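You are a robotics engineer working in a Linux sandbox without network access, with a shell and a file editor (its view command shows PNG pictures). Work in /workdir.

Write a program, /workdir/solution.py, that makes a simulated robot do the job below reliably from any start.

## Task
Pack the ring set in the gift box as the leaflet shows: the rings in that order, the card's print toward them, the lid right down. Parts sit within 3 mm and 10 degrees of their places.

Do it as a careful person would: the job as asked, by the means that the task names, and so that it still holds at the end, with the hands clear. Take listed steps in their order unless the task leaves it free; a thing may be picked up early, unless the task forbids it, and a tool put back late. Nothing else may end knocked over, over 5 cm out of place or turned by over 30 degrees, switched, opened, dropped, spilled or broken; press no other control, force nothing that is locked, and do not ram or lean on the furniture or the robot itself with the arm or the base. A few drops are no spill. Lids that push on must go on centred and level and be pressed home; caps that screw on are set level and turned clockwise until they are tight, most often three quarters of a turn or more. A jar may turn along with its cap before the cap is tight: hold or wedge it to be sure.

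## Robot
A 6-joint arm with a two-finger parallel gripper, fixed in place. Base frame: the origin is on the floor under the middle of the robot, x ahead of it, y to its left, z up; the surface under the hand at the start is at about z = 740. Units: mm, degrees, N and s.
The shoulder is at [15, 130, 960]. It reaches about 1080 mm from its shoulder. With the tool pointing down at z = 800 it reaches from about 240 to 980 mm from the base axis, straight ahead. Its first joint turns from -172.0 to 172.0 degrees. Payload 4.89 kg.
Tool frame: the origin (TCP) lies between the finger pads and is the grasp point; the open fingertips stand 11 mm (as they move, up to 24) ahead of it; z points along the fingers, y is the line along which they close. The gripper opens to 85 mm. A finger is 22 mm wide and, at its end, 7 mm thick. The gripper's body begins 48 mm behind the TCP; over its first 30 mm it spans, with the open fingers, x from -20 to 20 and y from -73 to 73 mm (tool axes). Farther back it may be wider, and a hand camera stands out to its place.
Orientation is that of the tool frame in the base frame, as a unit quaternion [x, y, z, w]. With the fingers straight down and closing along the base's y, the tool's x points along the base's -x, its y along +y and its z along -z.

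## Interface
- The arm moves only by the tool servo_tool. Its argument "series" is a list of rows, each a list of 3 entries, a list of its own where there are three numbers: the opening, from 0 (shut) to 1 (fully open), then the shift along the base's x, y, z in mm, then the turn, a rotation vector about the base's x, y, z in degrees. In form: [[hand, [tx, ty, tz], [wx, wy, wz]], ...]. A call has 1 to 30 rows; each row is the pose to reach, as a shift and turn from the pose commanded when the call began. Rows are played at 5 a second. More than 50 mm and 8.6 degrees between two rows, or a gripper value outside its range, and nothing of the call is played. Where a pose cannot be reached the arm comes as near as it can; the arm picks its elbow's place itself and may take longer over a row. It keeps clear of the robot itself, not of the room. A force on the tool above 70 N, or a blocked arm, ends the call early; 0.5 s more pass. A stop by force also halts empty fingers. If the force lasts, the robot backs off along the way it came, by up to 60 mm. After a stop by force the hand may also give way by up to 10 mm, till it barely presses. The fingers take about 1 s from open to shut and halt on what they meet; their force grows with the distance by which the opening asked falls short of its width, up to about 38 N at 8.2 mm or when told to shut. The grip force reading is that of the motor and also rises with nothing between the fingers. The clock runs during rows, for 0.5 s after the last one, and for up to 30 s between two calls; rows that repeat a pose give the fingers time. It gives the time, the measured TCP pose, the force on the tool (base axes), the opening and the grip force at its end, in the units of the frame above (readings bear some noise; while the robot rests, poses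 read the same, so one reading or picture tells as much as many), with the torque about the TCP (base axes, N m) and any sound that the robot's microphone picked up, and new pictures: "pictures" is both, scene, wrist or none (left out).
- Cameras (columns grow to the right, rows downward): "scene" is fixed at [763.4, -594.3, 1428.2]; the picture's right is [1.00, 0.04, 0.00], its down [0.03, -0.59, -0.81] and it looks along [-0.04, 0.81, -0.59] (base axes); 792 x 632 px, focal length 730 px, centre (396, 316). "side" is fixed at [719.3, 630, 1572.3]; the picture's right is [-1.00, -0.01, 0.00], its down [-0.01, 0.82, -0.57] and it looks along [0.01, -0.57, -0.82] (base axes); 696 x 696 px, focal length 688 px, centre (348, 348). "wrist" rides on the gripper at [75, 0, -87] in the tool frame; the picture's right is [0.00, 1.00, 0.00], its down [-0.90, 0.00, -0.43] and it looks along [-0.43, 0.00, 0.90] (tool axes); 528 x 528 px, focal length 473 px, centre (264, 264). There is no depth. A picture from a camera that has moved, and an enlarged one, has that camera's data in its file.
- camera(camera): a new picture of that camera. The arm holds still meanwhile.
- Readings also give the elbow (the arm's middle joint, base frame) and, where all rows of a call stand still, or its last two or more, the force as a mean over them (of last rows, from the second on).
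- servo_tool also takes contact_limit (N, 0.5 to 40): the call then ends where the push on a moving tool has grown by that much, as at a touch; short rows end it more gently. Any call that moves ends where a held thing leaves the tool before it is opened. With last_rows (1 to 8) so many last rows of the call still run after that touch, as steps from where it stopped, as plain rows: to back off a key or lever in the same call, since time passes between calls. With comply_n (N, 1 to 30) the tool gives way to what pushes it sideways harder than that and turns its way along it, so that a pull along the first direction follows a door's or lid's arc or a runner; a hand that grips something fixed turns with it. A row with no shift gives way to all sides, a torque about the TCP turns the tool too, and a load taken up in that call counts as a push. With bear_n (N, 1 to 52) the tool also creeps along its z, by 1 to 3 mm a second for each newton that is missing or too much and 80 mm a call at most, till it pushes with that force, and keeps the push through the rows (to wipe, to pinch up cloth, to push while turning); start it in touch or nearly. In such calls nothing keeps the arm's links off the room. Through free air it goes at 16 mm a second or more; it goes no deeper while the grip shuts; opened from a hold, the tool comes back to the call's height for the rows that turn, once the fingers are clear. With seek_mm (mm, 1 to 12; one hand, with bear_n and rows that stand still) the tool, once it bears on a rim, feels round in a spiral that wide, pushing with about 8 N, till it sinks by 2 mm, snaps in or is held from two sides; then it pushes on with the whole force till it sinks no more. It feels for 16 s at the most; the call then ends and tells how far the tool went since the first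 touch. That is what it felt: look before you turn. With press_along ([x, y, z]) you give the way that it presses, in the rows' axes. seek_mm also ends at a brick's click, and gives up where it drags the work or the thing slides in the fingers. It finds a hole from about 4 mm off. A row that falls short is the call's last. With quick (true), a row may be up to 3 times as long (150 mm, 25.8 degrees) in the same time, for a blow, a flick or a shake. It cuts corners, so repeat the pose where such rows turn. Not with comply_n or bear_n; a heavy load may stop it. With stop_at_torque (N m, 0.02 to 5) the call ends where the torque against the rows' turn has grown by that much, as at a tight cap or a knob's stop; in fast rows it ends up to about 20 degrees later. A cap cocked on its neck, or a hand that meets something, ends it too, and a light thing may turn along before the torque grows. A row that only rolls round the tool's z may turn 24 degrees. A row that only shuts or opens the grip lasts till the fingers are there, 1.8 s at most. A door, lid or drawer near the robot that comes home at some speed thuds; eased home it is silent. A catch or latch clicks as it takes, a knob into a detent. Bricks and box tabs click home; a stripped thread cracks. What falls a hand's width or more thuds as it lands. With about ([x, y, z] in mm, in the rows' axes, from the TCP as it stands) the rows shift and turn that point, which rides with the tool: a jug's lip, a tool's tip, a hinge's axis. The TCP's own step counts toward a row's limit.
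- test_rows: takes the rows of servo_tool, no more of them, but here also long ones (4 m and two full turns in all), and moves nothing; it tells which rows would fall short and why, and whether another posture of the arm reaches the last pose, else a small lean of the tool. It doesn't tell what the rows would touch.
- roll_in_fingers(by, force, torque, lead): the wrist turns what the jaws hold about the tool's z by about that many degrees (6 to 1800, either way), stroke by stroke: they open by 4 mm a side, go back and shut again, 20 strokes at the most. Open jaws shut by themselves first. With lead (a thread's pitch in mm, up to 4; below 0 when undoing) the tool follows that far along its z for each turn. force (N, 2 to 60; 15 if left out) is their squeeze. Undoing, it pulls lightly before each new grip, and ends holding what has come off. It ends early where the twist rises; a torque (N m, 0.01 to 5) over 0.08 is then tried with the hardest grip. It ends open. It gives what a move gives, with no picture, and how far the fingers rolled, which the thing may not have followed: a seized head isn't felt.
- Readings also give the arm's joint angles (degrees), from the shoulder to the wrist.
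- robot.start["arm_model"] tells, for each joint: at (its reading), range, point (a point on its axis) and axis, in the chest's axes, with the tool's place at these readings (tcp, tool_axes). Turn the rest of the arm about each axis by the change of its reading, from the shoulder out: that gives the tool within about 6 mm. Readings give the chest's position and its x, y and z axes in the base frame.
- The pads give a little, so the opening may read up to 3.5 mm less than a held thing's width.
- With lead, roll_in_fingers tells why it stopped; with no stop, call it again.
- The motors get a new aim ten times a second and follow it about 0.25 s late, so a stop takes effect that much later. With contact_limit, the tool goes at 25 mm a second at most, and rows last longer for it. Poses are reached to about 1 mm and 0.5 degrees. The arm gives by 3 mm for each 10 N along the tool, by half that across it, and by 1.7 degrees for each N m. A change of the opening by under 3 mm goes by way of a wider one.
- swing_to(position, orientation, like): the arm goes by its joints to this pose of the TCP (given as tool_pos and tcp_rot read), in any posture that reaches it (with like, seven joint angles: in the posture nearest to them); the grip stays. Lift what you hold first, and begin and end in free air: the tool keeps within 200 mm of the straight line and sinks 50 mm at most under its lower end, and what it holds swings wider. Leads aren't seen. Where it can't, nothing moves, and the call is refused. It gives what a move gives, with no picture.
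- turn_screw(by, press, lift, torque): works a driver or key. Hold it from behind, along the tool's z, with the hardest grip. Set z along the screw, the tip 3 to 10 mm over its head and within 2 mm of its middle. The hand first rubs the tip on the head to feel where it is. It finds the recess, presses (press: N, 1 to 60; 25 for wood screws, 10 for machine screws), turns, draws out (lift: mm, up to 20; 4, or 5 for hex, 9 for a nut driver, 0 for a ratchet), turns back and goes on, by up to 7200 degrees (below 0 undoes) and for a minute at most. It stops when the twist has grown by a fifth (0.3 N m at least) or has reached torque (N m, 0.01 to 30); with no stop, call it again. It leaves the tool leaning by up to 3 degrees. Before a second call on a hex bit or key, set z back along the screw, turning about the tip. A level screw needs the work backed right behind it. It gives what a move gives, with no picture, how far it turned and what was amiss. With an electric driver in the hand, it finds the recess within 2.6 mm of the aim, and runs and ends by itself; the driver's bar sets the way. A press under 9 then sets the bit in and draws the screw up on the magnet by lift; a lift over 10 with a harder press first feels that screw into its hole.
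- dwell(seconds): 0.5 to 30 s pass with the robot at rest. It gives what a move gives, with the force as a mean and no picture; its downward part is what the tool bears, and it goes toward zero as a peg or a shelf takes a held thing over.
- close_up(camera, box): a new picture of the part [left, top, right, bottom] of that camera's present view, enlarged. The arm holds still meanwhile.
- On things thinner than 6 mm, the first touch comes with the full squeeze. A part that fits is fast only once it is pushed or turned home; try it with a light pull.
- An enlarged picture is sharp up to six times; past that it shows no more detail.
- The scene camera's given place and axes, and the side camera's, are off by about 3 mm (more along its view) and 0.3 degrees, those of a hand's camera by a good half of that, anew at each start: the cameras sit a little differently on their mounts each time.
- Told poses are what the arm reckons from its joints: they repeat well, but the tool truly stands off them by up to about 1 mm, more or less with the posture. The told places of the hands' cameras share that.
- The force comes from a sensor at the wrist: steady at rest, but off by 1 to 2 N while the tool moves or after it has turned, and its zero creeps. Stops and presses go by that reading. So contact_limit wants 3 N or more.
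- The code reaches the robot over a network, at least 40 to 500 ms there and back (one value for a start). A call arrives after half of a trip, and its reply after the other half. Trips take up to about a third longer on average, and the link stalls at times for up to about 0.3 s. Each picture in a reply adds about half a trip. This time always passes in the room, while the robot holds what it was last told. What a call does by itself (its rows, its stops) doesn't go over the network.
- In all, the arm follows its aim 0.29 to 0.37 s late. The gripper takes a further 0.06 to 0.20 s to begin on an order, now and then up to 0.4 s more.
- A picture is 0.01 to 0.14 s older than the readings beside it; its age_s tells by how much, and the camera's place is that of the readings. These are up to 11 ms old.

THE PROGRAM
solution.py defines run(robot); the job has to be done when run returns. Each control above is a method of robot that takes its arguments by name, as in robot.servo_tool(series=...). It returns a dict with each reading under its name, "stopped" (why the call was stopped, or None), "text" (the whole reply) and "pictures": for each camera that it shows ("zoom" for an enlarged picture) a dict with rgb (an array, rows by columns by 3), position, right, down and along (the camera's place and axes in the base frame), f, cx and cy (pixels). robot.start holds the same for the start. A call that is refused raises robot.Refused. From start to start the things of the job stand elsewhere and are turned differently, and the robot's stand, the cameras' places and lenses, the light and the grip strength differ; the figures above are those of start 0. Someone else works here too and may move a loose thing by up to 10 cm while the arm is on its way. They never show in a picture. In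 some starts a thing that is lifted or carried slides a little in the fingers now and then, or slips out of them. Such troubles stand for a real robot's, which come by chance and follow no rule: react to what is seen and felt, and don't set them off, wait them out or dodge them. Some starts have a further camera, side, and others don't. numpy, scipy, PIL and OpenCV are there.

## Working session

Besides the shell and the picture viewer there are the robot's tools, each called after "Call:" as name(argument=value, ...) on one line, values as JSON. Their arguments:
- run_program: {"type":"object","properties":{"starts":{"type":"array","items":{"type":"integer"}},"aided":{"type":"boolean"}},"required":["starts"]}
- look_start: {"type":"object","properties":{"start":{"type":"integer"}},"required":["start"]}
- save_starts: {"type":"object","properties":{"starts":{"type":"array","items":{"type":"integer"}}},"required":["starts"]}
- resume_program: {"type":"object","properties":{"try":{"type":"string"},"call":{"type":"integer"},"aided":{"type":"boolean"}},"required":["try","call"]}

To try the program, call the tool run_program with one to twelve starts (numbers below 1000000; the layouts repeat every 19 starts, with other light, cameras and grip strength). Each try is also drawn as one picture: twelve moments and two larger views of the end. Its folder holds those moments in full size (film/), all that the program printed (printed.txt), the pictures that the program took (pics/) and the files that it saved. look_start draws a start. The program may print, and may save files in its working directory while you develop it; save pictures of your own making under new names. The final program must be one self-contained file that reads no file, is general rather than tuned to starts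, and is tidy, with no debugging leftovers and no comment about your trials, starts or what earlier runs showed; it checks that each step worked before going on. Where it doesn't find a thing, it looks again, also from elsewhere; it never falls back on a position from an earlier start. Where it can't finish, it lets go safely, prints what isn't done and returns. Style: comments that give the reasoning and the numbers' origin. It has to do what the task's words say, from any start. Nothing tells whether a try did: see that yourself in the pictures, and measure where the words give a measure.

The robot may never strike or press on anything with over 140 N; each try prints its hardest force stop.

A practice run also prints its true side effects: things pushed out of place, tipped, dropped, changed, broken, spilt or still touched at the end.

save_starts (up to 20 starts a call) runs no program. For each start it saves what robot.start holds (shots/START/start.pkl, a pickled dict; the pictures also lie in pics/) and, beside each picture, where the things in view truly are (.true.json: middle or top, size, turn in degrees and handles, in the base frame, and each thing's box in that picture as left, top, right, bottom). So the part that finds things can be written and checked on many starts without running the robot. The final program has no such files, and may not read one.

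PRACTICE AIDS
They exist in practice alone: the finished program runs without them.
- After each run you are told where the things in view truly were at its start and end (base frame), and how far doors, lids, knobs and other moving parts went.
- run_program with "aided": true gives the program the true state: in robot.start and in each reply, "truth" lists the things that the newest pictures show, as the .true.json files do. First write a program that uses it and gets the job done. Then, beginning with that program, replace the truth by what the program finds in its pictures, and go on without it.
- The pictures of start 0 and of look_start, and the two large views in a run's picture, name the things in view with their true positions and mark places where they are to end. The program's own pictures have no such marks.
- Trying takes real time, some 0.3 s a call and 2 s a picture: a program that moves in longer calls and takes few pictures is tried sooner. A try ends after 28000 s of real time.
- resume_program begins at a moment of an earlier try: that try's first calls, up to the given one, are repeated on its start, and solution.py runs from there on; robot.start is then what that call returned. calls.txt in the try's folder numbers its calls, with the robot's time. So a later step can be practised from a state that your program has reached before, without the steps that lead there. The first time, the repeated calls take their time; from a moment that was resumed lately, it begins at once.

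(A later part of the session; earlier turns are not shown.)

```bash
cd /workdir/dev && cat src/40_arm.py src/50_world.py
```

```text
# -------------------------------------------------------------------------- the hand
FULL_OPENING = 85.0
# The told place of the wrist camera in the tool frame; it looks 25.5 degrees inward.
WRIST_CAMERA = shift(75, 0, -86.8) @ spin(Y, -25.5) @ spin(Z, 90)


def fingertip(opening):
    """How far the tips stand ahead of the TCP: the fingers swing on 57 mm links."""
    return 24.6 - 57.15 + np.sqrt(57.15 ** 2 - (opening / 2 - 5.4) ** 2)


def hand_blocks(opening):
    """The hand as blocks in the tool frame, from its told sizes and its pictures."""
    tip, inner = fingertip(opening), opening / 2
    blocks = []
    for side in (-1, 1):
        blocks += [(shift(0, side * (inner + 3.5), tip - 19), (22, 7, 38)),     # pad
                   (shift(0, side * (inner + 10), tip - 24), (15, 7, 35)),      # its back
                   (shift(0, side * (inner + 16), tip - 57), (36, 30, 38))]     # knuckle
    return blocks + [(shift(0, 0, -68), (40, 146, 40)),                         # body
                     (shift(0, 0, -135), (76, 76, 114)),                        # wrist
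                     (shift(-43, 0, -106), (24, 34, 46)),                       # connector
                     (WRIST_CAMERA @ shift(0, 0, -17), (32, 32, 32))]           # camera


def block_skin(block, spacing):
    """Points all over a block's faces."""
    T, size = block
    ticks = [np.linspace(-.5, .5, int(np.ceil(s / spacing)) + 1) for s in size]
    grid = np.stack(np.meshgrid(*ticks), -1).reshape(-1, 3)
    return apply(T, grid[np.abs(grid).max(1) > .499] * size)


def hand_skin(opening):
    """Points on the hand: close together on the fingers, which go among the parts."""
    return np.concatenate([block_skin(block, 5.5 if min(block[1]) < 10 else 16)
                           for block in hand_blocks(opening)])


def finger_outline(opening):
    """The edges of the finger pads that the wrist camera sees against the table."""
    tip, lines = fingertip(opening), []
    grazing = unit([tip + 83, 0, 68])  # square to the line of sight over the near corner
    for side in (-1, 1):
        inner, out = Y * side * opening / 2, Y * side
        corner = inner + [6, 0, tip - 5] + 5 * grazing  # the corners have a 5 mm radius
        lines += [line(inner + [-11, 0, tip - 6], inner + [-11, 0, tip - 31], -out, 2),
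                  line(inner + [-6, 0, tip], inner + [6, 0, tip], -out, 1.5),
                  line(corner + out, corner + 5.5 * out, grazing, .4),
                  line(inner + 6.6 * out + [11, 0, tip - 5],
                       inner + 6.6 * out + [11, 0, tip - 13], out, 1.5)]
    return lambda eye: joined(*lines)


# --------------------------------------------------------------------------- the arm
class Arm:
    """Moves the tool to poses in the base frame and takes pictures."""

    def __init__(self, robot):
        self.robot = robot
        self.model = robot.start["arm_model"]
        self.chest = pose(None, robot.start["chest position"])
        self.reading = robot.start
        self.bias = np.zeros(3)  # from the tool's told place to where its camera's puts it
        self.aim = self.measured
        self.opening = min(FULL_OPENING, self.width)
        self.mount_error = {name: pose() for name in robot.start["pictures"]}
        self.lenses = {name: View(p, pose()) for name, p in robot.start["pictures"].items()}
        self.fixed_cameras = [name for name in self.lenses if name != "wrist"]

    @property
    def measured(self):
        return pose(Rotation.from_quat(self.reading["tcp_rot"]).as_matrix(),
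                    self.reading["tool_pos"] + self.bias)

    @property
    def width(self):
        return self.reading["gripper_width"]

    def forward(self, angles):
        """The tool's pose, and a point and the axis of each joint, at these angles."""
        T, points, axes = self.chest, [], []
        for angle, at, point, axis in zip(angles, *(self.model[k] for k in ("at", "point", "axis"))):
            points.append(apply(T, point))
            axes.append(T[:3, :3] @ axis)
            turn = spin(axis, angle - at)
            turn[:3, 3] = point - turn[:3, :3] @ point
            T = T @ turn
        tool = pose(np.transpose(self.model["tool_axes"]), self.model["tcp"])
        return T @ tool, np.array(points), np.array(axes)

    def joints_for(self, tool):
        """Joint angles that reach the pose, elbow up and clear of the stops, or None."""
        swing = heading(tool[:3, 3]) - 10  # the shoulder sits to the left of the first axis
        angles = np.array([swing, 30, 0, 90, 120, 90, swing - heading(tool[:3, 1]) + 90])
        for _ in range(25):
            T, points, axes = self.forward(angles)
            miss = step_between(T, tool)
            if np.abs(miss).max() < .05:
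                angles[6] = (angles[6] + 180) % 360 - 180
                low, high = np.transpose(self.model["range"])
                margin = np.where(high > low, 6, -1)
                return angles if ((angles > low + margin) & (angles < high - margin)).all() else None
            rates = np.c_[np.radians(np.cross(axes, T[:3, 3] - points)), axes].T
            step = np.linalg.lstsq(rates, miss, rcond=1e-6)[0]
            angles = angles + step * min(1, 25 / np.abs(step).max())
        return None

    def play(self, poses, **options):
        """Go through the poses, one row each. Gives why the arm stopped early, or None."""
        for first in range(0, len(poses), 20):  # 20 rows turn by less than half a turn
            chunk = poses[first:first + 20]
            steps = [step_between(self.aim, T) for T in chunk]
            rows = [[float(self.opening / FULL_OPENING), s[:3].tolist(), s[3:].tolist()]
                    for s in steps]
            self.reading = self.robot.servo_tool(series=rows, **options)
            self.aim = chunk[-1]
            if self.reading["stopped"] or gap(self.aim, self.measured)[0] > 8:
                self.aim = self.measured
                return self.reading["stopped"] or "the arm fell short"
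        return None

    @staticmethod
    def straight(start, end, stride):
        """Poses along a straight way, at most stride mm and 8 degrees apart."""
        distance, angle = gap(start, end)
        count = int(max(distance / stride, angle / 8)) + 1
        return [nudged(start, step_between(start, end) * (k + 1) / count) for k in range(count)]

    def move(self, tool, stride=15.0, **options):
        return self.play(self.straight(self.aim, tool, stride) + [tool], **options)

    def settle(self, tool, narrow):
        """Come to a pose within 0.2 mm in one direction; joint friction leaves up to 0.7."""
        for _ in range(5):
            self.move(tool, 5)
            miss = step_between(tool, self.measured)[:3] * [1, 1, 0]
            if abs(miss @ narrow) < .2 and np.linalg.norm(miss) < .45:
                break
            self.aim = shift(*.7 * miss) @ tool
        DEBUG("settled", _, miss)
        self.aim = tool

    def travel(self, tool, height):
        """Go up to the height, across and down to the pose.

        The tool turns as the joints would, so the wrist never runs into its stop.
        """
        up, over = (shift(0, 0, max(0, height - T[2, 3])) @ T for T in (self.aim, tool))
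        start, end = np.array(self.reading["joint angles"], float), self.joints_for(tool)
        if end is None:
            raise Trouble("a pose is out of the arm's reach")
        for T in (up, over):  # at full stretch the arm has to draw in as it rises
            for _ in range(12):
                if np.hypot(*T[:2, 3]) > 900 and self.joints_for(T) is None:
                    T[:2, 3] *= .995
        count = int(max(gap(up, over)[0] / 35, np.abs(end - start)[3:].max() / 7.5)) + 1
        across = [up]
        for share in np.arange(1, count) / count:
            axes = self.forward(start + share * (end - start))[0][:3, :3]
            across.append(pose(axes, up[:3, 3] + share * (over - up)[:3, 3]))
        # The arm lags, so it waits for a row at each corner lest it cut it.
        legs = [(self.aim, up, 20), (up, up, 1), *((a, b, 36) for a, b in zip(across, across[1:] + [over])),
                (over, over, 1), (over, tool, 20), (tool, tool, 1)]
        stopped = self.play([T for leg in legs for T in self.straight(*leg)])
        if stopped:
            raise Trouble(stopped.split(";")[0])

    def set_opening(self, opening):
        self.opening = float(np.clip(opening, 0, FULL_OPENING))
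        self.play([self.aim])

    def view(self, camera="wrist", around=None, span=None):
        """A new picture; with around and span, enlarged to span mm round that point."""
        lens = self.lenses[camera]
        told = self.aim @ WRIST_CAMERA if camera == "wrist" else lens.told
        lens.camera = told @ self.mount_error[camera]
        if around is None:
            reply = self.robot.camera(camera=camera)
        else:
            around = np.asarray(around, float)
            # More than six times shows nothing further.
            share = np.clip(span * lens.f / lens.depth(around) / lens.size.min(), 1 / 6, .99)
            half = share * lens.size / 2
            middle = np.clip(lens.project(around), half, lens.size - half)
            box = [int(round(edge)) for edge in np.r_[middle - half, middle + half]]
            reply = self.robot.close_up(camera=camera, box=box)
        view = View(next(iter(reply["pictures"].values())), self.mount_error[camera])
        if camera == "wrist":  # the camera's place is told more finely than the tool's
            self.aim = view.told @ inv(WRIST_CAMERA)
            self.bias = self.aim[:3, 3] - self.reading["tool_pos"]
        view.blocks = placed(self.aim, hand_blocks(self.width))
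        return view


# ------------------------------------------------------------------------- the bench
OUTLINES = {"box": box_outline, "pad": pad_outline, "card": card_outline, "lid": lid_outline,
            "holder": holder_outline, **dict.fromkeys(STONE_COLOURS, ring_outline)}
SIZES = {"box": BOX, "pad": PAD, "card": CARD, "lid": LID, "holder": HOLDER, "rack": RACK}
RING_BLOCKS = [(pose(), (2 * BAND, 2 * BAND_HALF_WIDTH, 2 * BAND)), (shift(0, 0, STONE_Z), 2 * STONE)]
BLOCKS = {**{name: [(pose(), size)] for name, size in SIZES.items()},
          **dict.fromkeys(STONE_COLOURS, RING_BLOCKS)}
# Right fits agree by 0.85 or more, the faint lid's by 0.75; wrong ones by far less.
SURE = {"box": .7, "pad": .7, "card": .75, "lid": .6, **dict.fromkeys(STONE_COLOURS, .8)}
# Side of the enlarged picture that holds a part with some room round it.
SPANS = {"box": 160, "pad": 160, "card": 100, "lid": 175, **dict.fromkeys(STONE_COLOURS, 64)}
# How far each part goes into its opening; the lid goes over the pad, down to the box's rim.
DEPTHS = {"pad": BOX[2] - BOX_FLOOR, "card": CARD_SLOT_DEPTH, "lid": BOX_FLOOR + PAD[2] - BOX[2],
          **dict.fromkeys(STONE_COLOURS, RING_SLOT_DEPTH)}
SEARCHES = {"box": box_candidates, "pad": pad_candidates, "card": card_candidates,
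            "lid": lid_candidates}
MEASURES = {"box": measure_box, "pad": measure_pad, "card": measure_card, "lid": measure_lid,
            **{colour: functools.partial(measure_ring, colour=colour) for colour in STONE_COLOURS}}


def lowest_point(name, T):
    if name not in STONE_COLOURS:
        return apply(T, corners(BLOCKS[name][0][1]))[:, 2].min()
    band = apply(T, band_curve(64)[0])[:, 2].min() - BAND_HALF_WIDTH * abs(T[2, 1])
    return min(band, apply(T, stone_surface(-T[2, :3]))[2])


def highest_point(name, T):
    return -lowest_point(name, spin(X, 180) @ T)


class Bench:
    """What stands where. It moves the wrist camera about to find that out."""

    def __init__(self, arm):
        self.arm = arm
        self.board = self.leaflet = self.grey = None
        self.things = {}    # name -> pose when last measured
        self.overview = []  # the latest pictures of the whole board

    # ---- room to move
    def floors(self, rise=0.0):
        """Table and board; the board a little wider, for the error of its pose."""
        board = shift(0, 0, rise) @ self.board
        return [(board @ shift(0, 0, -BOARD[2] - 200), (3000, 3000, 400)),
                (board @ shift(0, 0, -BOARD[2] / 2), BOARD + (3, 3, 0))]

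    def obstacles(self, *but):
        blocks = []
        if self.leaflet is not None:
            blocks.append((self.leaflet @ shift(0, 0, -40), (LEAFLET[0] + 30, LEAFLET[1] + 20, 96)))
        for name, T in self.things.items():
            if name not in but:
                blocks += placed(T, BLOCKS[name])
        return blocks

    @property
    def card_in_holder(self):
        return self.things["holder"] @ shift(0, 0, (HOLDER[2] + CARD[2]) / 2 - HOLDER_SLOT_DEPTH)

    @staticmethod
    def room(points, blocks):
        return min((block_distance(points, block).min() for block in blocks), default=np.inf)

    def effort(self, tool, angles=None):
        """Degrees that the joints turn to reach a pose; None if the arm has no room there."""
        goal = self.arm.joints_for(tool)
        if goal is None:
            return None
        # The wrist's three housings each fit in a ball of 75 mm radius.
        wrist = np.r_[self.arm.forward(goal)[1][4:6], [apply(tool, (0, 0, -242))]]
        if self.room(wrist, self.floors() + self.obstacles()) < 85:
            return None
        return np.abs(goal - (self.arm.reading["joint angles"] if angles is None else angles)).max()

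    def go(self, tool, hanging=0.0):
        """Travel to a pose with the fingers, or what hangs so far below the TCP, clear."""
        tops = [highest_point(name, T) for name, T in self.things.items()]
        self.arm.travel(tool, max([BOARD_Z + LID[2]] + tops) + 10 + max(28, hanging))

    # ---- looking
    def look_at(self, point, distance, lean, dislike):
        """Aim the wrist camera at a point, leaning by about that much from straight down.

        dislike(camera pose) weighs the directions to look from, in degrees of detour.
        """
        skin, options = hand_skin(FULL_OPENING)[::3], []
        for more, yaw in itertools.product((0, 12, 24), range(0, 360, 30)):
            camera = (shift(*point) @ spin(Z, heading(self.board[:3, 1]) + yaw)
                      @ spin(Y, 180 - lean - more) @ spin(Z, 90) @ shift(0, 0, -distance))
            tool = camera @ inv(WRIST_CAMERA)
            effort = self.effort(tool)
            if effort is not None and self.room(apply(tool, skin), self.obstacles()) > 20:
                options.append((.3 * effort + 3 * more + dislike(camera), tool))
        if not options:
            raise Trouble("no place to look from")
        self.go(min(options, key=lambda option: option[0])[1])
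        if self.arm.opening < FULL_OPENING:
            self.arm.set_opening(FULL_OPENING)

    def look_along_board(self, x, y, distance, lean, yaw=0):
        """A whole picture of a place on the board, looking toward its y turned by yaw."""
        wanted = (self.board @ spin(Z, yaw))[:3, 1]
        self.look_at(apply(self.board, (x, y, 0)), distance, lean,
                     lambda camera: -400 * unit(camera[:2, 1]) @ wanted[:2])
        return self.arm.view()

    def find_board(self):
        """The board's rough pose from the fixed cameras, or else from high above."""
        for bearing in (None, 0, 30, -30):
            if bearing is not None:
                self.arm.travel(spin(Z, bearing) @ shift(480, 0, 1200) @ spin(Y, 180), 0)
            rating, board = max((found for camera in self.arm.lenses
                                 for found in board_candidates(self.arm.view(camera))),
                                key=lambda found: found[0])
            if rating > .5:
                # Its front, with the rack, is toward the robot.
                self.board = board if board[:3, 1] @ board[:3, 3] > 0 else board @ spin(Z, 180)
                return
        raise Stuck("the packing board is not to be seen")

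    def survey(self, round_=0):
        """Pictures of the board and the table round it; later rounds look from elsewhere."""
        y, lean, yaw = ((-25, 5, 0), (-90, 20, -90), (-70, 20, 90), (50, 15, 0))[round_]
        self.overview = [self.look_along_board(x, y, 390, lean, yaw) for x in (-240, -30, 200)]

    def get_bearings(self):
        """Find board, box and leaflet, and calibrate the wrist camera. Gives the rings' order."""
        self.find_board()
        view = self.look_along_board(0, 0, 390, 5)
        self.grey = np.median(view.flattened(view.rgb, self.board, (300, 160), 3), (0, 1))
        box = box_candidates(view, self.grey, self.board[:3, 3], 500)[0][1]
        order = self.study_leaflet()

        # The fingers show where the camera sits; the box, seen from three sides, how it points.
        x, y, _ = apply(inv(self.board), box[:3, 3])
        views, fingers = [], []
        for yaw in (90, 0, -90):
            views.append(self.look_along_board(x, y, 210, 25.5, yaw))
            fingers.append((views[-1], finger_outline(self.arm.width), self.arm.aim))
            views.append(self.arm.view("wrist", box[:3, 3], SPANS["box"]))
        self.arm.set_opening(40)
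        views.append(self.arm.view())
        fingers.append((views[-1], finger_outline(self.arm.width), self.arm.aim))
        fit_mount(views, fingers)
        rating, box = measure_box(views[1::2], self.grey, box[:3, 3])
        error, box = fit_mount(views, fingers, box_outline, box)
        if agreement(box_outline, box, views) < SURE["box"]:
            raise Stuck("the gift box is not to be seen")
        self.arm.mount_error["wrist"] = error
        self.things["box"] = turned_like(level(box), self.board)

        self.survey()
        self.board[2, 3] = box[2, 3] - BOX[2] / 2
        guesses = [self.board @ shift(x, y, 0) for x in range(-24, 25, 8) for y in (-8, 0, 8)]
        rating, board = best_fit(board_outline, guesses, self.overview, (12, 10) + NARROWING,
                                 (30, 30, .01, .001, .001, 5))
        DEBUG("board", rating, board[:3, 3], heading(board[:3, 0]))
        if rating < .4:
            raise Stuck("the board's edges are not to be seen")
        self.board = level(board)
        self.things.update(rack=self.board @ shift(*RACK_AT), holder=self.board @ shift(*HOLDER_AT))
        return order

    def study_leaflet(self):
        for x, y in ((0, 300), (120, 280), (-100, 280), (60, 360)):
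            view = self.look_along_board(x, y, 600, 42)
            self.leaflet = find_leaflet(view, self.grey, self.board)
            order = self.leaflet is not None and read_leaflet(view, self.grey, self.leaflet)
            if order:
                return order
        raise Stuck("the leaflet cannot be read")

    def likely_places(self, name):
        """Where the overview shows something like that part, most likely first."""
        rated, printed = [], [(self.leaflet, (LEAFLET[0] + 20, LEAFLET[1] + 20, 6))]
        for view in self.overview:
            if name in STONE_COLOURS:
                found = [(area, shift(*view.at_height(pixel, BOARD_Z + 8)))
                         for area, pixel in stone_sightings(view, self.grey, name)]
            else:
                found = SEARCHES[name](view, self.grey, view.at_height(view.centre, BOARD_Z), 520)
            if name == "lid":  # other things show four edges too, but not the lid's body
                found = [best_fit(lid_outline, tipped(T, LID), self.overview, NARROWING[:7])
                         for _, T in found]
            for rating, T in found:
                below = view.at_height([view.project(T[:3, 3])], TABLE_Z)
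                if rating > .3 and not hidden(below, view.eye, printed)[0]:
                    rated.append((rating, T))
        return [T[:3, 3] for _, T in distinct(rated, 2, 25, 180)]

    def measure(self, name, near, expected=None):
        """Look at a place from two sides or more. Tells whether the part is there."""
        views, blocks = [], self.obstacles(name, "lid")
        outline = pad_body_outline if name == "pad" else OUTLINES[name]
        small = name in STONE_COLOURS or name == "card"
        # A ring is known by its stone's colour, even if a slot hides most of it.
        least = .15 if name in STONE_COLOURS else .5
        probes = near + corners((14, 14, 14)) * small

        def dislike(camera):
            sight = camera[:3, 2]
            alike = max((sight @ view.camera[:3, 2] for view in views), default=0)
            cost = 1200 * max(0, alike - .8) + 60 * hidden(probes, camera[:3, 3], blocks).mean()
            if name == "card" and expected is not None:  # see its two faces in turn
                cost += 200 * ((-1) ** len(views) * sight @ expected[:3, 1] < .25)
            return cost

        for count in range(1, 5):
            self.look_at(near, 200 if small else 225, 35 if name == "card" else 28, dislike)
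            views.append(self.arm.view("wrist", near, SPANS[name]))
            views[-1].blocks += blocks
            if count < 2:
                continue
            rating, enough = 0, SURE[name] - .05 * (count - 2)
            rate = functools.partial(agreement, outline, views=views, least=least, slack=True)
            if expected is not None:
                T = fit(outline, expected, views, NARROWING[4:] + (.5,), (1, 1, 1, 3, 3, 3))
                rating = rate(T)
                DEBUG("expect", name, rating, T, views, expected)
            if rating < enough:
                _, found = MEASURES[name](views, self.grey, near)
                if found is not None and rate(found) > rating:
                    rating, T = rate(found), found
                DEBUG("measure", name, rating, found, views)
            if rating > enough:
                orient = {"card": by_its_print, "pad": by_its_slots}.get(name)
                self.things[name] = orient(views, T) if orient else T
                return True
            if rating < .35:
                break
        return False

    def locate(self, name):
        """Measure a part: where it was, or else wherever an overview shows it."""
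        was = self.things.get(name, self.card_in_holder if name == "card" else None)
        if was is not None and self.measure(name, was[:3, 3] + 4 * Z, was):
            return
        self.things.pop(name, None)
        for round_ in range(4):
            if round_ or not self.overview:
                self.survey(round_)
            if any(self.measure(name, near) for near in self.likely_places(name)):
                return
        raise Stuck(f"the {title(name)} is not to be seen")

    def still_there(self, name):
        T = self.things[name]
        for view in self.overview:
            if name in STONE_COLOURS:
                stone = apply(T, Z * STONE_Z)
                if any(np.linalg.norm(view.at_height(pixel, stone[2]) - stone) < 7
                       for _, pixel in stone_sightings(view, self.grey, name)):
                    return True
            elif view.shows(T[:3, 3], 40):
                view = copy.copy(view)
                view.blocks = view.blocks + self.obstacles(name, "lid")
                if agreement(OUTLINES[name], T, [view], slack=True) > SURE[name] - .2:
                    return True
        return False

    def take_stock(self, names):
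        """Look over the table, and measure each thing that is not where it was last seen."""
        self.survey()
        for name in [name for name in names if name not in self.things or not self.still_there(name)]:
            DEBUG("stock", name)
            with contextlib.suppress(Stuck):  # it is looked for again when its turn comes
                self.locate(name)
```

```bash
cd /workdir/dev && sed -n 1,330p src/60_job.py
```

```text
# ----------------------------------------------------------------------------- grips
class Grip:
    """A way to hold a part: the tool's pose in the part's frame, and how it rates.

    The pads close along `closing` on `point`, which lies `depth` behind the fingertips
    and `aside` off the fingers' middle. They come and go `spare` wider than the part.
    """

    def __init__(self, point, closing, approach, width, depth, aside, spare, cost):
        axes = np.stack([np.cross(closing, approach), closing, approach], 1)
        self.tool = pose(axes, point) @ shift(-aside, 0, depth - fingertip(width))
        self.width, self.spare, self.cost = width, spare, cost
        self.pinch = depth < 0  # the tips go the rest of the way by feel, down to the table


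def leaning(axis, degrees, way=-Z):
    return apply(spin(axis, degrees), way)


def face_grips(size, depth, spares, offsets, leans, face=Z):
    """Grips across a block from one of its long faces, leaning along its length."""
    closing = np.cross(face, X)
    for way, lean, x, spare in itertools.product((1, -1), leans, offsets, spares):
        # The tips' lower corner is what goes `depth` below the face.
        height = np.abs(face) @ size / 2 - depth + 11 * abs(np.sin(np.radians(lean)))
        yield Grip(x * X + height * face, way * closing, leaning(closing, lean, -face),
                   np.abs(closing) @ size, 0, 0, spare,
                   .7 * abs(lean) + abs(x) + 10 * (spare < spares[0]))


def stone_grips():
    """Across the stone: the only grip that leaves room for the rings in the next slots."""
    for way, lean, aside, spare in itertools.product(
            (1, -1), range(-45, 46, 15), (0, 4, -4, 7, -7), (9, 4)):
        yield Grip(Z * STONE_Z, way * Y, leaning(Y, lean), 11, 5, aside, spare,
                   abs(lean) / 2 + 2 * abs(aside) + 8 * (spare < 9))


def band_grips():
    """Across the band, or from band to stone, from any side: for rings that lie."""
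    # A slanting finger gets down to a lying band only with the corner of its tip.
    holds = [(edge, side * (11 - edge)) for edge in (5, 3.5, 2.6, 2.1, 1.7) for side in (1, -1)]
    for way, lean, (depth, aside), spare in itertools.product(
            (1, -1), range(0, 360, 10), holds + [(5, 0), (2.5, 0)], (9, 4)):
        yield Grip(Z * 2, way * X, leaning(X, lean), 2 * BAND, depth, aside, spare,
                   30 / depth + abs(aside) / 2 + 8 * (spare < 9))
    # A lying ring rests on band and stone, and so slopes by 9 degrees.
    for way, side, lean, aside, spare in itertools.product(
            (1, -1), (Y, -Y), (-9, 0, 9), (0, 4, -4, 7, -7), (9, 4)):
        yield Grip(Z * 3.3, way * leaning(X, lean), apply(spin(X, lean), side), 27.4, 3, aside,
                   spare, 30 + abs(aside) + 8 * (spare < 9))


def edge_grips():
    """Across the length or the height of a card that has fallen."""
    for way, closing, face, lean, offset, depth, spare in itertools.product(
            (1, -1), (X, Z), (Y, -Y), (0, 45, -45), (0, 8, -8), (4, 2, -.15), (7, 4)):
        approach, width = leaning(closing, lean, -face), closing @ CARD
        corner = -np.sign(np.cross(way * closing, approach) @ face * abs(lean))
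        yield Grip(offset * np.cross(closing, Y), way * closing, approach, width, depth,
                   corner * (11 - depth), spare, 5 * (4 - depth) + abs(offset) + 8 * (spare < 7))


def final_grips(name):
    """The grips with which a part can go into its place; those that lean reach farther."""
    leans, offsets = (0, 10, -10, 20, -20, 32, -32), (0, 12, -12, 25, -25)
    if name == "pad":  # 10 mm of it stand above the box's rim
        return list(face_grips(PAD, 8, (16, 7), offsets, leans))
    if name == "lid":
        return list(face_grips(LID, 20, (16, 7), offsets, leans))
    if name == "card":  # held high, so that the fingers' backs stay above the stones
        return list(face_grips(CARD, 9, (7, 4), offsets[:1], leans))
    return list(stone_grips())


def all_grips(name):
    """Also the grips for moving a part aside, or turning it by up to a right angle."""
    if name in STONE_COLOURS:
        return final_grips(name) + list(band_grips())
    leans = (0, 45, -45)
    if name == "card":
        more = [edge_grips()] + [face_grips(CARD, 18, (9,), (0, 10, -10), leans, face) for face in (Z, -Z)]
    else:
        more = [face_grips(SIZES[name], 19, (16, 7), (0, 25, -25), leans, face) for face in (Z, -Z, Y, -Y)]
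    return final_grips(name) + list(itertools.chain(*more))


def backed_off(tool, distance):
    """The pose that much higher, moved so that the pads slide along what they held."""
    closing = tool[:3, 1]
    return shift(*distance * unit(Z - closing * closing[2])) @ tool


def slant_cost(tool):
    return (180 - tilt(tool)) ** 2 / 100


@functools.lru_cache(maxsize=None)
def swept_skin(width, spare):
    return np.r_[hand_skin(width + spare), hand_skin(width)]


def tightness(tool, grip, floors, blocks):
    """A cost for the hand's lack of room at a pose; infinite if it has none."""
    skin = swept_skin(grip.width, grip.spare)
    points = apply(tool, skin)
    if Bench.room(points, floors) < .6:
        return np.inf
    # Parts of the hand far from the tips are known less well, and swing wider.
    doubt = np.clip(-skin[:, 2] / 15, 0, 6)
    room = min((block_distance(points, block) - doubt).min() for block in blocks)
    return np.inf if room < .4 else 30 / min(room, 5) - 6


def plan(bench, name, grips, goals):
    """The best (grip, goal) with room for the hand at both ends, or None."""
    part, blocks = bench.things[name], bench.obstacles(name)
    # The arm's idea of height drifts by up to 1 mm over the table. The part rests on
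    # board or table, so it shows their height right here.
    low = lowest_point(name, part) - bench.board[2, 3]
    rise = min((low, low + BOARD[2]), key=abs)
    floors = bench.floors(rise if abs(rise) < 2 else 0)
    least, best = np.inf, None
    ranked = sorted(((grip.cost + slant_cost(part @ grip.tool)
                      + min(slant_cost(goal @ grip.tool) for goal in goals), grip)
                     for grip in grips), key=lambda option: option[0])
    for cost, grip in ranked:
        if cost > min(least, 130):
            break
        tool = part @ grip.tool
        # With the camera on the hand's lower side, the last look would be a grazing one.
        cost += tightness(tool, grip, floors, blocks) + 40 * max(0, -tool[2, 0])
        if cost >= least or None in (bench.effort(tool), bench.effort(backed_off(tool, 35))):
            continue
        cost += bench.effort(tool) / 60
        angles = bench.arm.joints_for(tool)
        for goal in goals:
            effort = bench.effort(goal @ grip.tool, angles)
            if effort is not None and cost + effort / 20 < least:
                total = cost + effort / 20 + tightness(goal @ grip.tool, grip, bench.floors(), blocks)
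                if total < least:
                    least, best = total, (grip, goal)
    DEBUG("plan", name, (least, best), part)
    return best


def free_spot(bench, name):
    """The place on the board, near its middle, with the most room round the part."""
    spots = np.array([(x, y, 5) for x in range(-180, 190, 10) for y in range(-60, 60, 10)])
    half = X * (0 if name in STONE_COLOURS else (LID[0] - LID[1]) / 2)
    room = np.min([block_distance(apply(bench.board, spots + end * half), block)
                   for block in bench.obstacles(name) for end in (-1, 0, 1)], 0)
    x, y, _ = spots[np.argmax(np.minimum(room, 60) - np.abs(spots[:, 0]) / 12)]
    return bench.board @ shift(x, y, 0)


def plan_aside(bench, name, grips):
    """Set a part upright on a free spot, or the card in its holder.

    What one grip cannot turn that far is turned halfway: a ring is laid down and the
    other parts are stood on end. Failing that too, it goes to the free spot as it lies.
    """
    ring = name in STONE_COLOURS
    spots = [free_spot(bench, name) @ spin(Z, yaw) for yaw in range(0, 360, 30 if ring else 180)]
    slots = [bench.card_in_holder @ shift(0, 0, -CARD[2] / 2) @ spin(Z, yaw) for yaw in (0, 180)]
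    stands = slots if name == "card" else spots
    halfway = [spin(X, 81), spin(X, -81)] if ring else [spin(Y, 90), spin(Y, -90)]
    rolls = () if ring else (90, -90) if name == "card" else (90, -90, 180)
    for places, turns in ((stands, [pose()]), (stands, halfway), (spots, [spin(X, r) for r in rolls])):
        goals = [place @ shift(0, 0, -lowest_point(name, turn)) @ turn
                 for place in places for turn in turns]
        found = goals and plan(bench, name, grips, goals)
        if found:
            return found
    return None


# --------------------------------------------------------------------------- the job
class Packer:
    """Picks the parts up and puts them in their places."""

    def __init__(self, robot):
        self.arm = Arm(robot)
        self.bench = Bench(self.arm)
        self.order = []               # the rings from left to right
        self.packed = []              # the parts seen to be in their places
        self.held = self.grip = None  # the name of the part in the fingers, and its Grip

    def homes(self, name):
        """Where a part belongs; rings and lid may go in either way round."""
        things = self.bench.things
        if name == "pad":
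            box = turned_like(things["box"], self.bench.board)
            return [box @ shift(0, 0, BOX_FLOOR + (PAD[2] - BOX[2]) / 2)]
        seat = level(things["pad"] @ shift(0, 0, PAD[2] / 2)) @ shift(0, 0, -DEPTHS[name])
        if name == "card":
            return [seat @ shift(0, CARD_SLOT_Y, CARD[2] / 2)]
        if name == "lid":
            home = seat @ shift(0, 0, LID[2] / 2)
        else:
            home = seat @ shift((self.order.index(name) - 1.5) * RING_PITCH, RING_SLOT_Y, BAND)
        return [home, home @ spin(Z, 180)]

    def is_home(self, name):
        """Well within the task's 3 mm and 10 degrees; pad and lid must lie quite flat."""
        distance, angle = (1.6, 2) if name in ("pad", "lid") else (2.5, 8)
        gaps = (gap(self.bench.things[name], home) for home in self.homes(name))
        DEBUG("home", name, min((step_between(pose(), inv(home) @ self.bench.things[name]) for home in self.homes(name)), key=np.linalg.norm))
        return any(d < distance and a < angle for d, a in gaps)

    # ---- handling
    def holding(self):
        """The pads give a little, so a held part reads too narrow, by 3.5 mm at most."""
        width = self.grip.width
        return max(width - 3.5, width / 3) < self.arm.width < width + 3

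    def check_hold(self):
        if not self.holding():
            raise Trouble(f"the {title(self.held)} is not in the fingers")

    def clear_of(self, name, tool):
        """The pose above that one at which the fingertips are 10 mm over the part."""
        return backed_off(tool, max(30, highest_point(name, self.bench.things[name]) + 35 - tool[2, 3]))

    def pick(self, name, grip):
        arm, bench = self.arm, self.bench
        part = bench.things[name]
        arm.set_opening(grip.width + grip.spare)
        bench.go(self.clear_of(name, part @ grip.tool))
        # A last look: the part may have been moved, and this posture has its own error.
        view = arm.view("wrist", part[:3, 3], SPANS[name])
        view.blocks += bench.obstacles(name, "lid")
        rating, part = best_fit(OUTLINES[name], [part], [view], (2, 1.5, 1, .7, .5),
                                freedom=(.3, .3, .15, .05, .05, .1))
        DEBUG("last", name, rating, part, [view], bench.things[name])
        if rating < SURE[name] - .25:
            raise Trouble(f"the {title(name)} is no longer where it was")
        for height, stride in ((6, 5), (0, 2)):
            if arm.move(backed_off(part @ grip.tool, height), stride, contact_limit=6):
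                raise Trouble(f"the fingers met something on the way to the {title(name)}")
        if grip.pinch:
            arm.move(backed_off(arm.aim, -5), 1, contact_limit=4)
        arm.set_opening(grip.width - 6)  # squeezes with about 25 N
        self.held, self.grip = name, grip
        del bench.things[name]
        DEBUG("gripped", name)
        self.check_hold()
        arm.move(backed_off(arm.aim, 20), 4)
        self.check_hold()

    def sight_target(self, target, held):
        """Look at what the held part goes into or over, with every camera.

        Gives the shift from the target's noted pose to its pose as seen from here, and the
        fixed cameras' pictures, set right on it. So the arm's and cameras' errors drop out.
        """
        arm, bench, name = self.arm, self.bench, self.held
        noted, outline = bench.things[target], OUTLINES[target]
        in_front = bench.obstacles(target, "lid") + placed(held, BLOCKS[name]) * (name != "lid")
        view = arm.view("wrist", noted[:3, 3], 130)
        view.blocks += in_front
        rating, seen = best_fit(outline, [noted], [view], (1.5, 1, .7, .5),
                                freedom=(.3, .3, .05, .01, .01, .1))
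        DEBUG("target", target, rating, seen, [view], noted)
        drift, views = seen @ inv(noted) if rating > .55 else pose(), []
        for camera in arm.fixed_cameras:
            view = arm.view(camera, noted[:3, 3] + 20 * Z, max(130, SPANS[name]))
            hand, view.blocks = view.blocks, view.blocks + in_front
            error, _ = fit_mount([view], [(view, OUTLINES[known], drift @ bench.things[known])
                                          for known in {"box", target}])
            DEBUG("fixed", camera, agreement(outline, drift @ noted, [view]), error)
            if agreement(outline, drift @ noted, [view]) > .6:
                arm.mount_error[camera] = error
                view.blocks = hand + bench.obstacles("lid")
                views.append(view)
        if rating < .55 and not views:
            raise Trouble(f"the {target} is no longer where it was")
        return drift, views

    def sight_held(self, goal, target=None):
        """Measure how the part sits in the fingers; gives the goal as now seen.

        The wrist camera sees a ring or the card only edge-on; over the box the fixed
        cameras add the view from the side.
        """
        arm, name, outline = self.arm, self.held, OUTLINES[self.held]
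        views = [arm.view("wrist", (arm.aim @ inv(self.grip.tool))[:3, 3], SPANS[name])]
        guess = arm.aim @ inv(self.grip.tool)
        if target:
            drift, more = self.sight_target(target, guess)
            goal, views = drift @ goal, views + more
        rating, part = best_fit(outline, [guess], views, (2, 1.5, 1, .7, .5),
                                freedom=(.7, .7, .7, 3, 3, 1.5))
        if rating < SURE[name]:
            # Between the pads it can slide, and swing about the line along which they close.
            pivot = arm.aim @ shift(0, 0, fingertip(self.grip.width) - 4)
            guesses = [pivot @ shift(x, 0, z) @ spin(Y, swing) @ inv(pivot) @ guess
                       for x in (-4, 0, 4) for z in (-4, 0, 4) for swing in (-25, -12, 0, 12, 25)]
            other = best_fit(outline, guesses, views, NARROWING[4:], freedom=(2, 2, 2, 8, 8, 4))
            if other[0] > rating + .05:
                rating, part = other
        DEBUG("held", name, rating, part, views, guess)
        if rating < SURE[name] / 2:
            raise Trouble(f"the {title(name)} does not show in the fingers")
        self.grip.tool = inv(part) @ arm.aim
        return goal

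    def carry(self, goal, above):
        tool = shift(0, 0, above) @ goal @ self.grip.tool
        hanging = max(T[2, 3] - lowest_point(self.held, T @ inv(self.grip.tool))
                      for T in (self.arm.aim, tool))
        self.bench.go(tool, hanging)
        self.check_hold()

    def lower(self, goal, depth):
        """Bring the part down by feel, into an opening that deep. Tells whether it went in."""
        arm, tool = self.arm, goal @ self.grip.tool
        if arm.move(shift(0, 0, depth + 4) @ tool, 3, contact_limit=4):
            return False
        arm.settle(shift(0, 0, depth + 2.5) @ tool, goal[:3, 1])
        # The arm gives by 1.2 mm before the touch is felt, hence the aim below the seat.
        arm.move(shift(0, 0, -2.5) @ tool, 1, contact_limit=4)
        short = arm.measured[2, 3] - tool[2, 3]
        DEBUG("lowered", self.held, step_between(tool, arm.measured))
        if 1.5 < short < depth - 3:  # it has entered but rubs
            arm.move(shift(0, 0, -3) @ tool, 1, contact_limit=10)
            DEBUG("pushed", self.held, step_between(tool, arm.measured))
        arm.move(arm.measured)  # take the load off, or the hand springs down as it opens
        return short < depth - 3
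```

```bash
cd /workdir/dev && sed -n 331,800p src/60_job.py; cat src/x_debug.py build.py ed.py show.sh st.py ds.py fake.py
```

```text
    def let_go(self):
        arm, name = self.arm, self.held
        self.bench.things[name] = arm.aim @ inv(self.grip.tool)
        self.held = None
        arm.set_opening(self.grip.width + self.grip.spare)
        arm.move(self.clear_of(name, arm.aim), 6)

    def insert(self, goal, depth, target):
        """Put the held part into an opening, trying a little to each side if it lands on the rim."""
        # The lid has to pass over the card and the rings first.
        above = depth + (CARD[2] - CARD_SLOT_DEPTH + 6 if self.held == "lid" else 10)
        self.carry(goal, above)
        for x, y in ((0, 0), (0, 0), (0, .6), (0, -.6), (.8, 0), (-.8, 0), (0, 1.2), (0, -1.2)):
            seen = self.sight_held(goal, target)
            if gap(shift(0, 0, above) @ seen @ self.grip.tool, self.arm.aim)[1] > 3:
                self.arm.move(shift(0, 0, above) @ seen @ self.grip.tool, 3)  # it had swung
                seen = self.sight_held(goal, target)
            if self.lower(seen @ shift(x, y, 0), depth):
                self.let_go()
                return
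            self.arm.move(shift(0, 0, above) @ seen @ self.grip.tool, 3)
            self.check_hold()
        raise Trouble(f"the {title(self.held)} does not go in")

    def set_down(self, goal):
        if self.held == "card" and abs(goal[2, 1]) < .5:
            self.insert(goal, HOLDER_SLOT_DEPTH, "holder")
        else:
            self.carry(goal, 15)
            self.lower(self.sight_held(goal), 0)
            self.let_go()

    def press_lid(self, grip, force):
        """Go down on the lid with shut fingers. Tells whether they met its top."""
        arm, tool = self.arm, self.bench.things["lid"] @ grip.tool
        above = self.clear_of("lid", tool)
        arm.set_opening(0)
        self.bench.go(above)
        met = arm.move(tool, 1.5, contact_limit=force)
        DEBUG("pressed", "lid", step_between(tool, arm.measured))
        arm.move(above, 6)
        return bool(met)

    def empty_hand(self):
        """After a mishap: get clear, and set down what is still in the fingers."""
        arm, name = self.arm, self.held
        if name and not self.holding():
            self.held = None
            arm.set_opening(arm.width + self.grip.spare)
        arm.move(backed_off(arm.aim, 30), 6)
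        if self.held:
            self.bench.things[name] = arm.aim @ inv(self.grip.tool)
            found = plan_aside(self.bench, name, [self.grip])
            del self.bench.things[name]
            if not found:
                raise Trouble(f"there is no room to set the {title(name)} down")
            self.set_down(found[1])

    def move_aside(self, name):
        found = plan_aside(self.bench, name, all_grips(name))
        if found:
            self.pick(name, found[0])
            self.set_down(found[1])
        return bool(found)

    def advance(self, name):
        """Put a part in its place, or else do what makes that possible."""
        things = self.bench.things
        found = plan(self.bench, name, final_grips(name), self.homes(name))
        if found and name == "lid" and not self.press_lid(found[0], 4):
            things[name] = things[name] @ spin(X, 180)  # clear as it is, it looks the same upside down
        elif found:
            self.pick(name, found[0])
            self.insert(found[1], DEPTHS[name], "box" if name == "pad" else "pad")
            if name == "lid":
                middle = min(face_grips(LID, 8, (0,), (0,), (0,)),
                             key=lambda grip: gap(things[name] @ grip.tool, self.arm.aim)[1])
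                self.press_lid(middle, 15)
        elif not self.move_aside(name):
            loose = [(gap(things[name], things[other])[0], other) for other in self.steps
                     if other in things and other not in self.packed + [name]]
            if not any(self.move_aside(other) for distance, other in sorted(loose) if distance < 110):
                raise Trouble(f"the fingers have no room at the {title(name)}")

    def pack(self, name):
        """Work on a part until it is seen to be in its place."""
        bench, stale = self.bench, name not in self.packed
        for _ in range(14):
            try:
                if self.held:
                    self.empty_hand()
                if stale:
                    bench.take_stock(["box", "pink"] + self.steps)
                    stale = False
                bench.locate(name)
                if self.is_home(name):
                    return
                self.advance(name)
            except Trouble as trouble:
                print(f"Trying again: {trouble}.")
                stale = True
            bench.overview = []
        raise Stuck(f"the {title(name)} could not be put in its place")

    @property
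    def steps(self):
        return ["pad", *self.order, "card", "lid"]

    def run(self):
        self.order = self.bench.get_bearings()
        print("The leaflet's order:", ", ".join(self.order))
        for name in self.steps:
            if name == "lid":  # what it will cover has to be right first
                for earlier in self.packed:
                    self.pack(earlier)
            self.pack(name)
            self.packed.append(name)
            print(f"The {title(name)} is in its place.")


def run(robot):
    packer = Packer(robot)
    try:
        packer.run()
    except (Stuck, Trouble, robot.Refused) as trouble:
        missing = [title(name) for name in packer.steps if name not in packer.packed]
        print(f"Giving up: {trouble}. Not packed: {', '.join(missing)}.")
        with contextlib.suppress(Trouble):
            packer.empty_hand()
import sys,glob,re
# usage: build.py [extra files...]  -> solution.py ; always also lib.py (sources only)
src=''.join(open(f).read() for f in sorted(glob.glob('/workdir/dev/src/*.py'))).rstrip()+'\n'
clean=re.sub(r'(?m)^ *DEBUG\(.*\n','',src)
open('/workdir/dev/lib.py','w').write(clean)
out=(src if 'x_debug.py' in sys.argv else clean)+''.join('\n\n'+open('/workdir/dev/'+f).read() for f in sys.argv[1:])
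compile(out,'solution.py','exec')
open('/workdir/solution.py','w').write(out)
def sub(f,a,b,n=1):
    p='/workdir/dev/'+(f if f.startswith('x_') else 'src/'+[x for x in __import__('os').listdir('/workdir/dev/src') if x.startswith(f)][0])
    s=open(p).read(); assert s.count(a)==n,(f,s.count(a),a[:70]); open(p,'w').write(s.replace(a,b))
def between(f,a,z,b):
    p='/workdir/dev/src/'+[x for x in __import__('os').listdir('/workdir/dev/src') if x.startswith(f)][0]
    s=open(p).read(); assert s.count(a)==1,(f,s.count(a),a[:70]); i=s.index(a); j=s.index(z,i+1) if z else len(s); open(p,'w').write(s[:i]+b+s[j:])
#!/bin/bash
# show.sh rundir [pattern]
grep -v -e '] fixed' /workdir/runs/$1/printed.txt | grep -E "${2:-.}" | cut -c1-200
import cv2,numpy as np,sys,glob
a=[cv2.imread(glob.glob('/workdir/runs/%s/d%03d_*.jpg'%(f.split(':')[0],int(f.split(':')[1])))[0]) for f in sys.argv[1:]]
w=max(x.shape[1] for x in a)
M=np.vstack([np.pad(x,((0,0),(0,w-x.shape[1]),(0,0))) for x in a]); s=min(1,1400/max(M.shape))
cv2.imwrite('/tmp/m.png',cv2.resize(M,None,fx=s,fy=s,interpolation=cv2.INTER_AREA))
import pickle,glob,sys,time
from lib import *
from mont import montage
np.set_printoptions(precision=2,suppress=True,linewidth=190)
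def data(s): return pickle.load(open(glob.glob(f'../runs/00[567]_start{s}/data.pkl')[0],'rb'))
def views(d,tag,err=None):
    o=[]
    for p in d['pics']:
        if p['tag']==tag:
            v=View(p['pic'],pose() if err is None else err); v.w=p['w']; v.truth=p['truth']
            v.tool=v.told@inv(WRIST_CAMERA) if 'box_' not in tag else p['aim']
            v.blocks=placed(v.tool,hand_blocks(v.w)); o.append(v)
    return o
def calib(d):
    F=views(d,'finger')+views(d,'boxF'); V=F+views(d,'box')
    e,T=fit_mount(V,[(v,finger_outline(v.w),v.tool) for v in F])
    e2,T=fit_mount(V,[(v,finger_outline(v.w),v.tool) for v in F],box_outline,d['board']@shift(0,40,8))
    return e,e2,T,V
def draw(v,outline,T,im=None,col=(255,0,0)):
    im=v.rgb.copy() if im is None else im
    P,a,off,cl=find_edges(v,outline,T,.5)
    for p,c in zip(v.project(P),cl): cv2.circle(im,tuple(np.int32(np.round(p*16))),16,col if c>.5 else (0,0,255),-1,cv2.LINE_AA,4)
    return im
try: CAL=pickle.load(open('cal.pkl','rb'))
except Exception: CAL={}
def dbg(path):
    kind,name,rating,T,vs,extra=pickle.load(open(path,'rb')); out=[]
    for d in vs:
        v=View.__new__(View); v.__dict__.update(d)
        v.lab=cv2.GaussianBlur(cv2.cvtColor(np.float32(v.rgb)/255,cv2.COLOR_RGB2Lab)*np.float32([1,1.5,1.5]),(0,0),.7); out.append(v)
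    return name,rating,T,out,extra
from ds import *
import json
KEY={'box':'blue gift box','pad':'ring pad','card':'care card','lid':'clear lid'}
class R:
    def __init__(s,n): s.start=pickle.load(open(f'../shots/{n}/start.pkl','rb'))
try: TH=pickle.load(open('things.pkl','rb'))
except Exception:
    TH={}
    for s in range(19,38):
        d=data(s); S=views(d,'survey',CAL[s]); B=d['board']; TR=d['pics'][-1]['truth']; th={}
        grey=np.median(S[1].flattened(S[1].rgb,B,(300,180),3).reshape(-1,3),0)
        for n in ('green','orange','purple','teal','pad','lid'):
            k=KEY.get(n,n+' stone ring'); V=views(d,KEY.get(n,n),CAL[s]); r,T=MEASURES[n](V,grey,np.array(TR[k]['centre'])); th[n]=by_its_slots(V,T) if n=='pad' else T
            if n in KEY: print(s,n,round(r,2),(th[n][:3,3]-TR[k]['centre']),round(heading(th[n][:3,0])-TR[k]['yaw']),round(tilt(th[n])),TR[k]['tilt'])
        TH[s-19]=(B,find_leaflet(views(d,'leaflet',CAL[s])[0],grey,B),th,grey)
    pickle.dump(TH,open('things.pkl','wb'))
def packer(n):
    p=Packer(R(n)); b=p.bench; b.board,b.leaflet,th,b.grey=TH[n]; b.things=dict(th); B=b.board
    b.things.update(box=B@shift(0,40,8),rack=B@shift(*RACK_AT),holder=B@shift(*HOLDER_AT),pink=B@shift(-135,-65,16.6)); b.things['card']=b.card_in_holder
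    p.order=['green','orange','purple','teal']; return p
def desc(b,name,f):
    if not f: return 'NONE'
    g,goal=f; return 'w%.0f c%.0f s%.0f/%.0f->%.0f'%(g.width,g.cost,180-tilt(b.things[name]@g.tool),180-tilt(goal@g.tool),tilt(goal))cat: src/x_debug.py: No such file or directory
```

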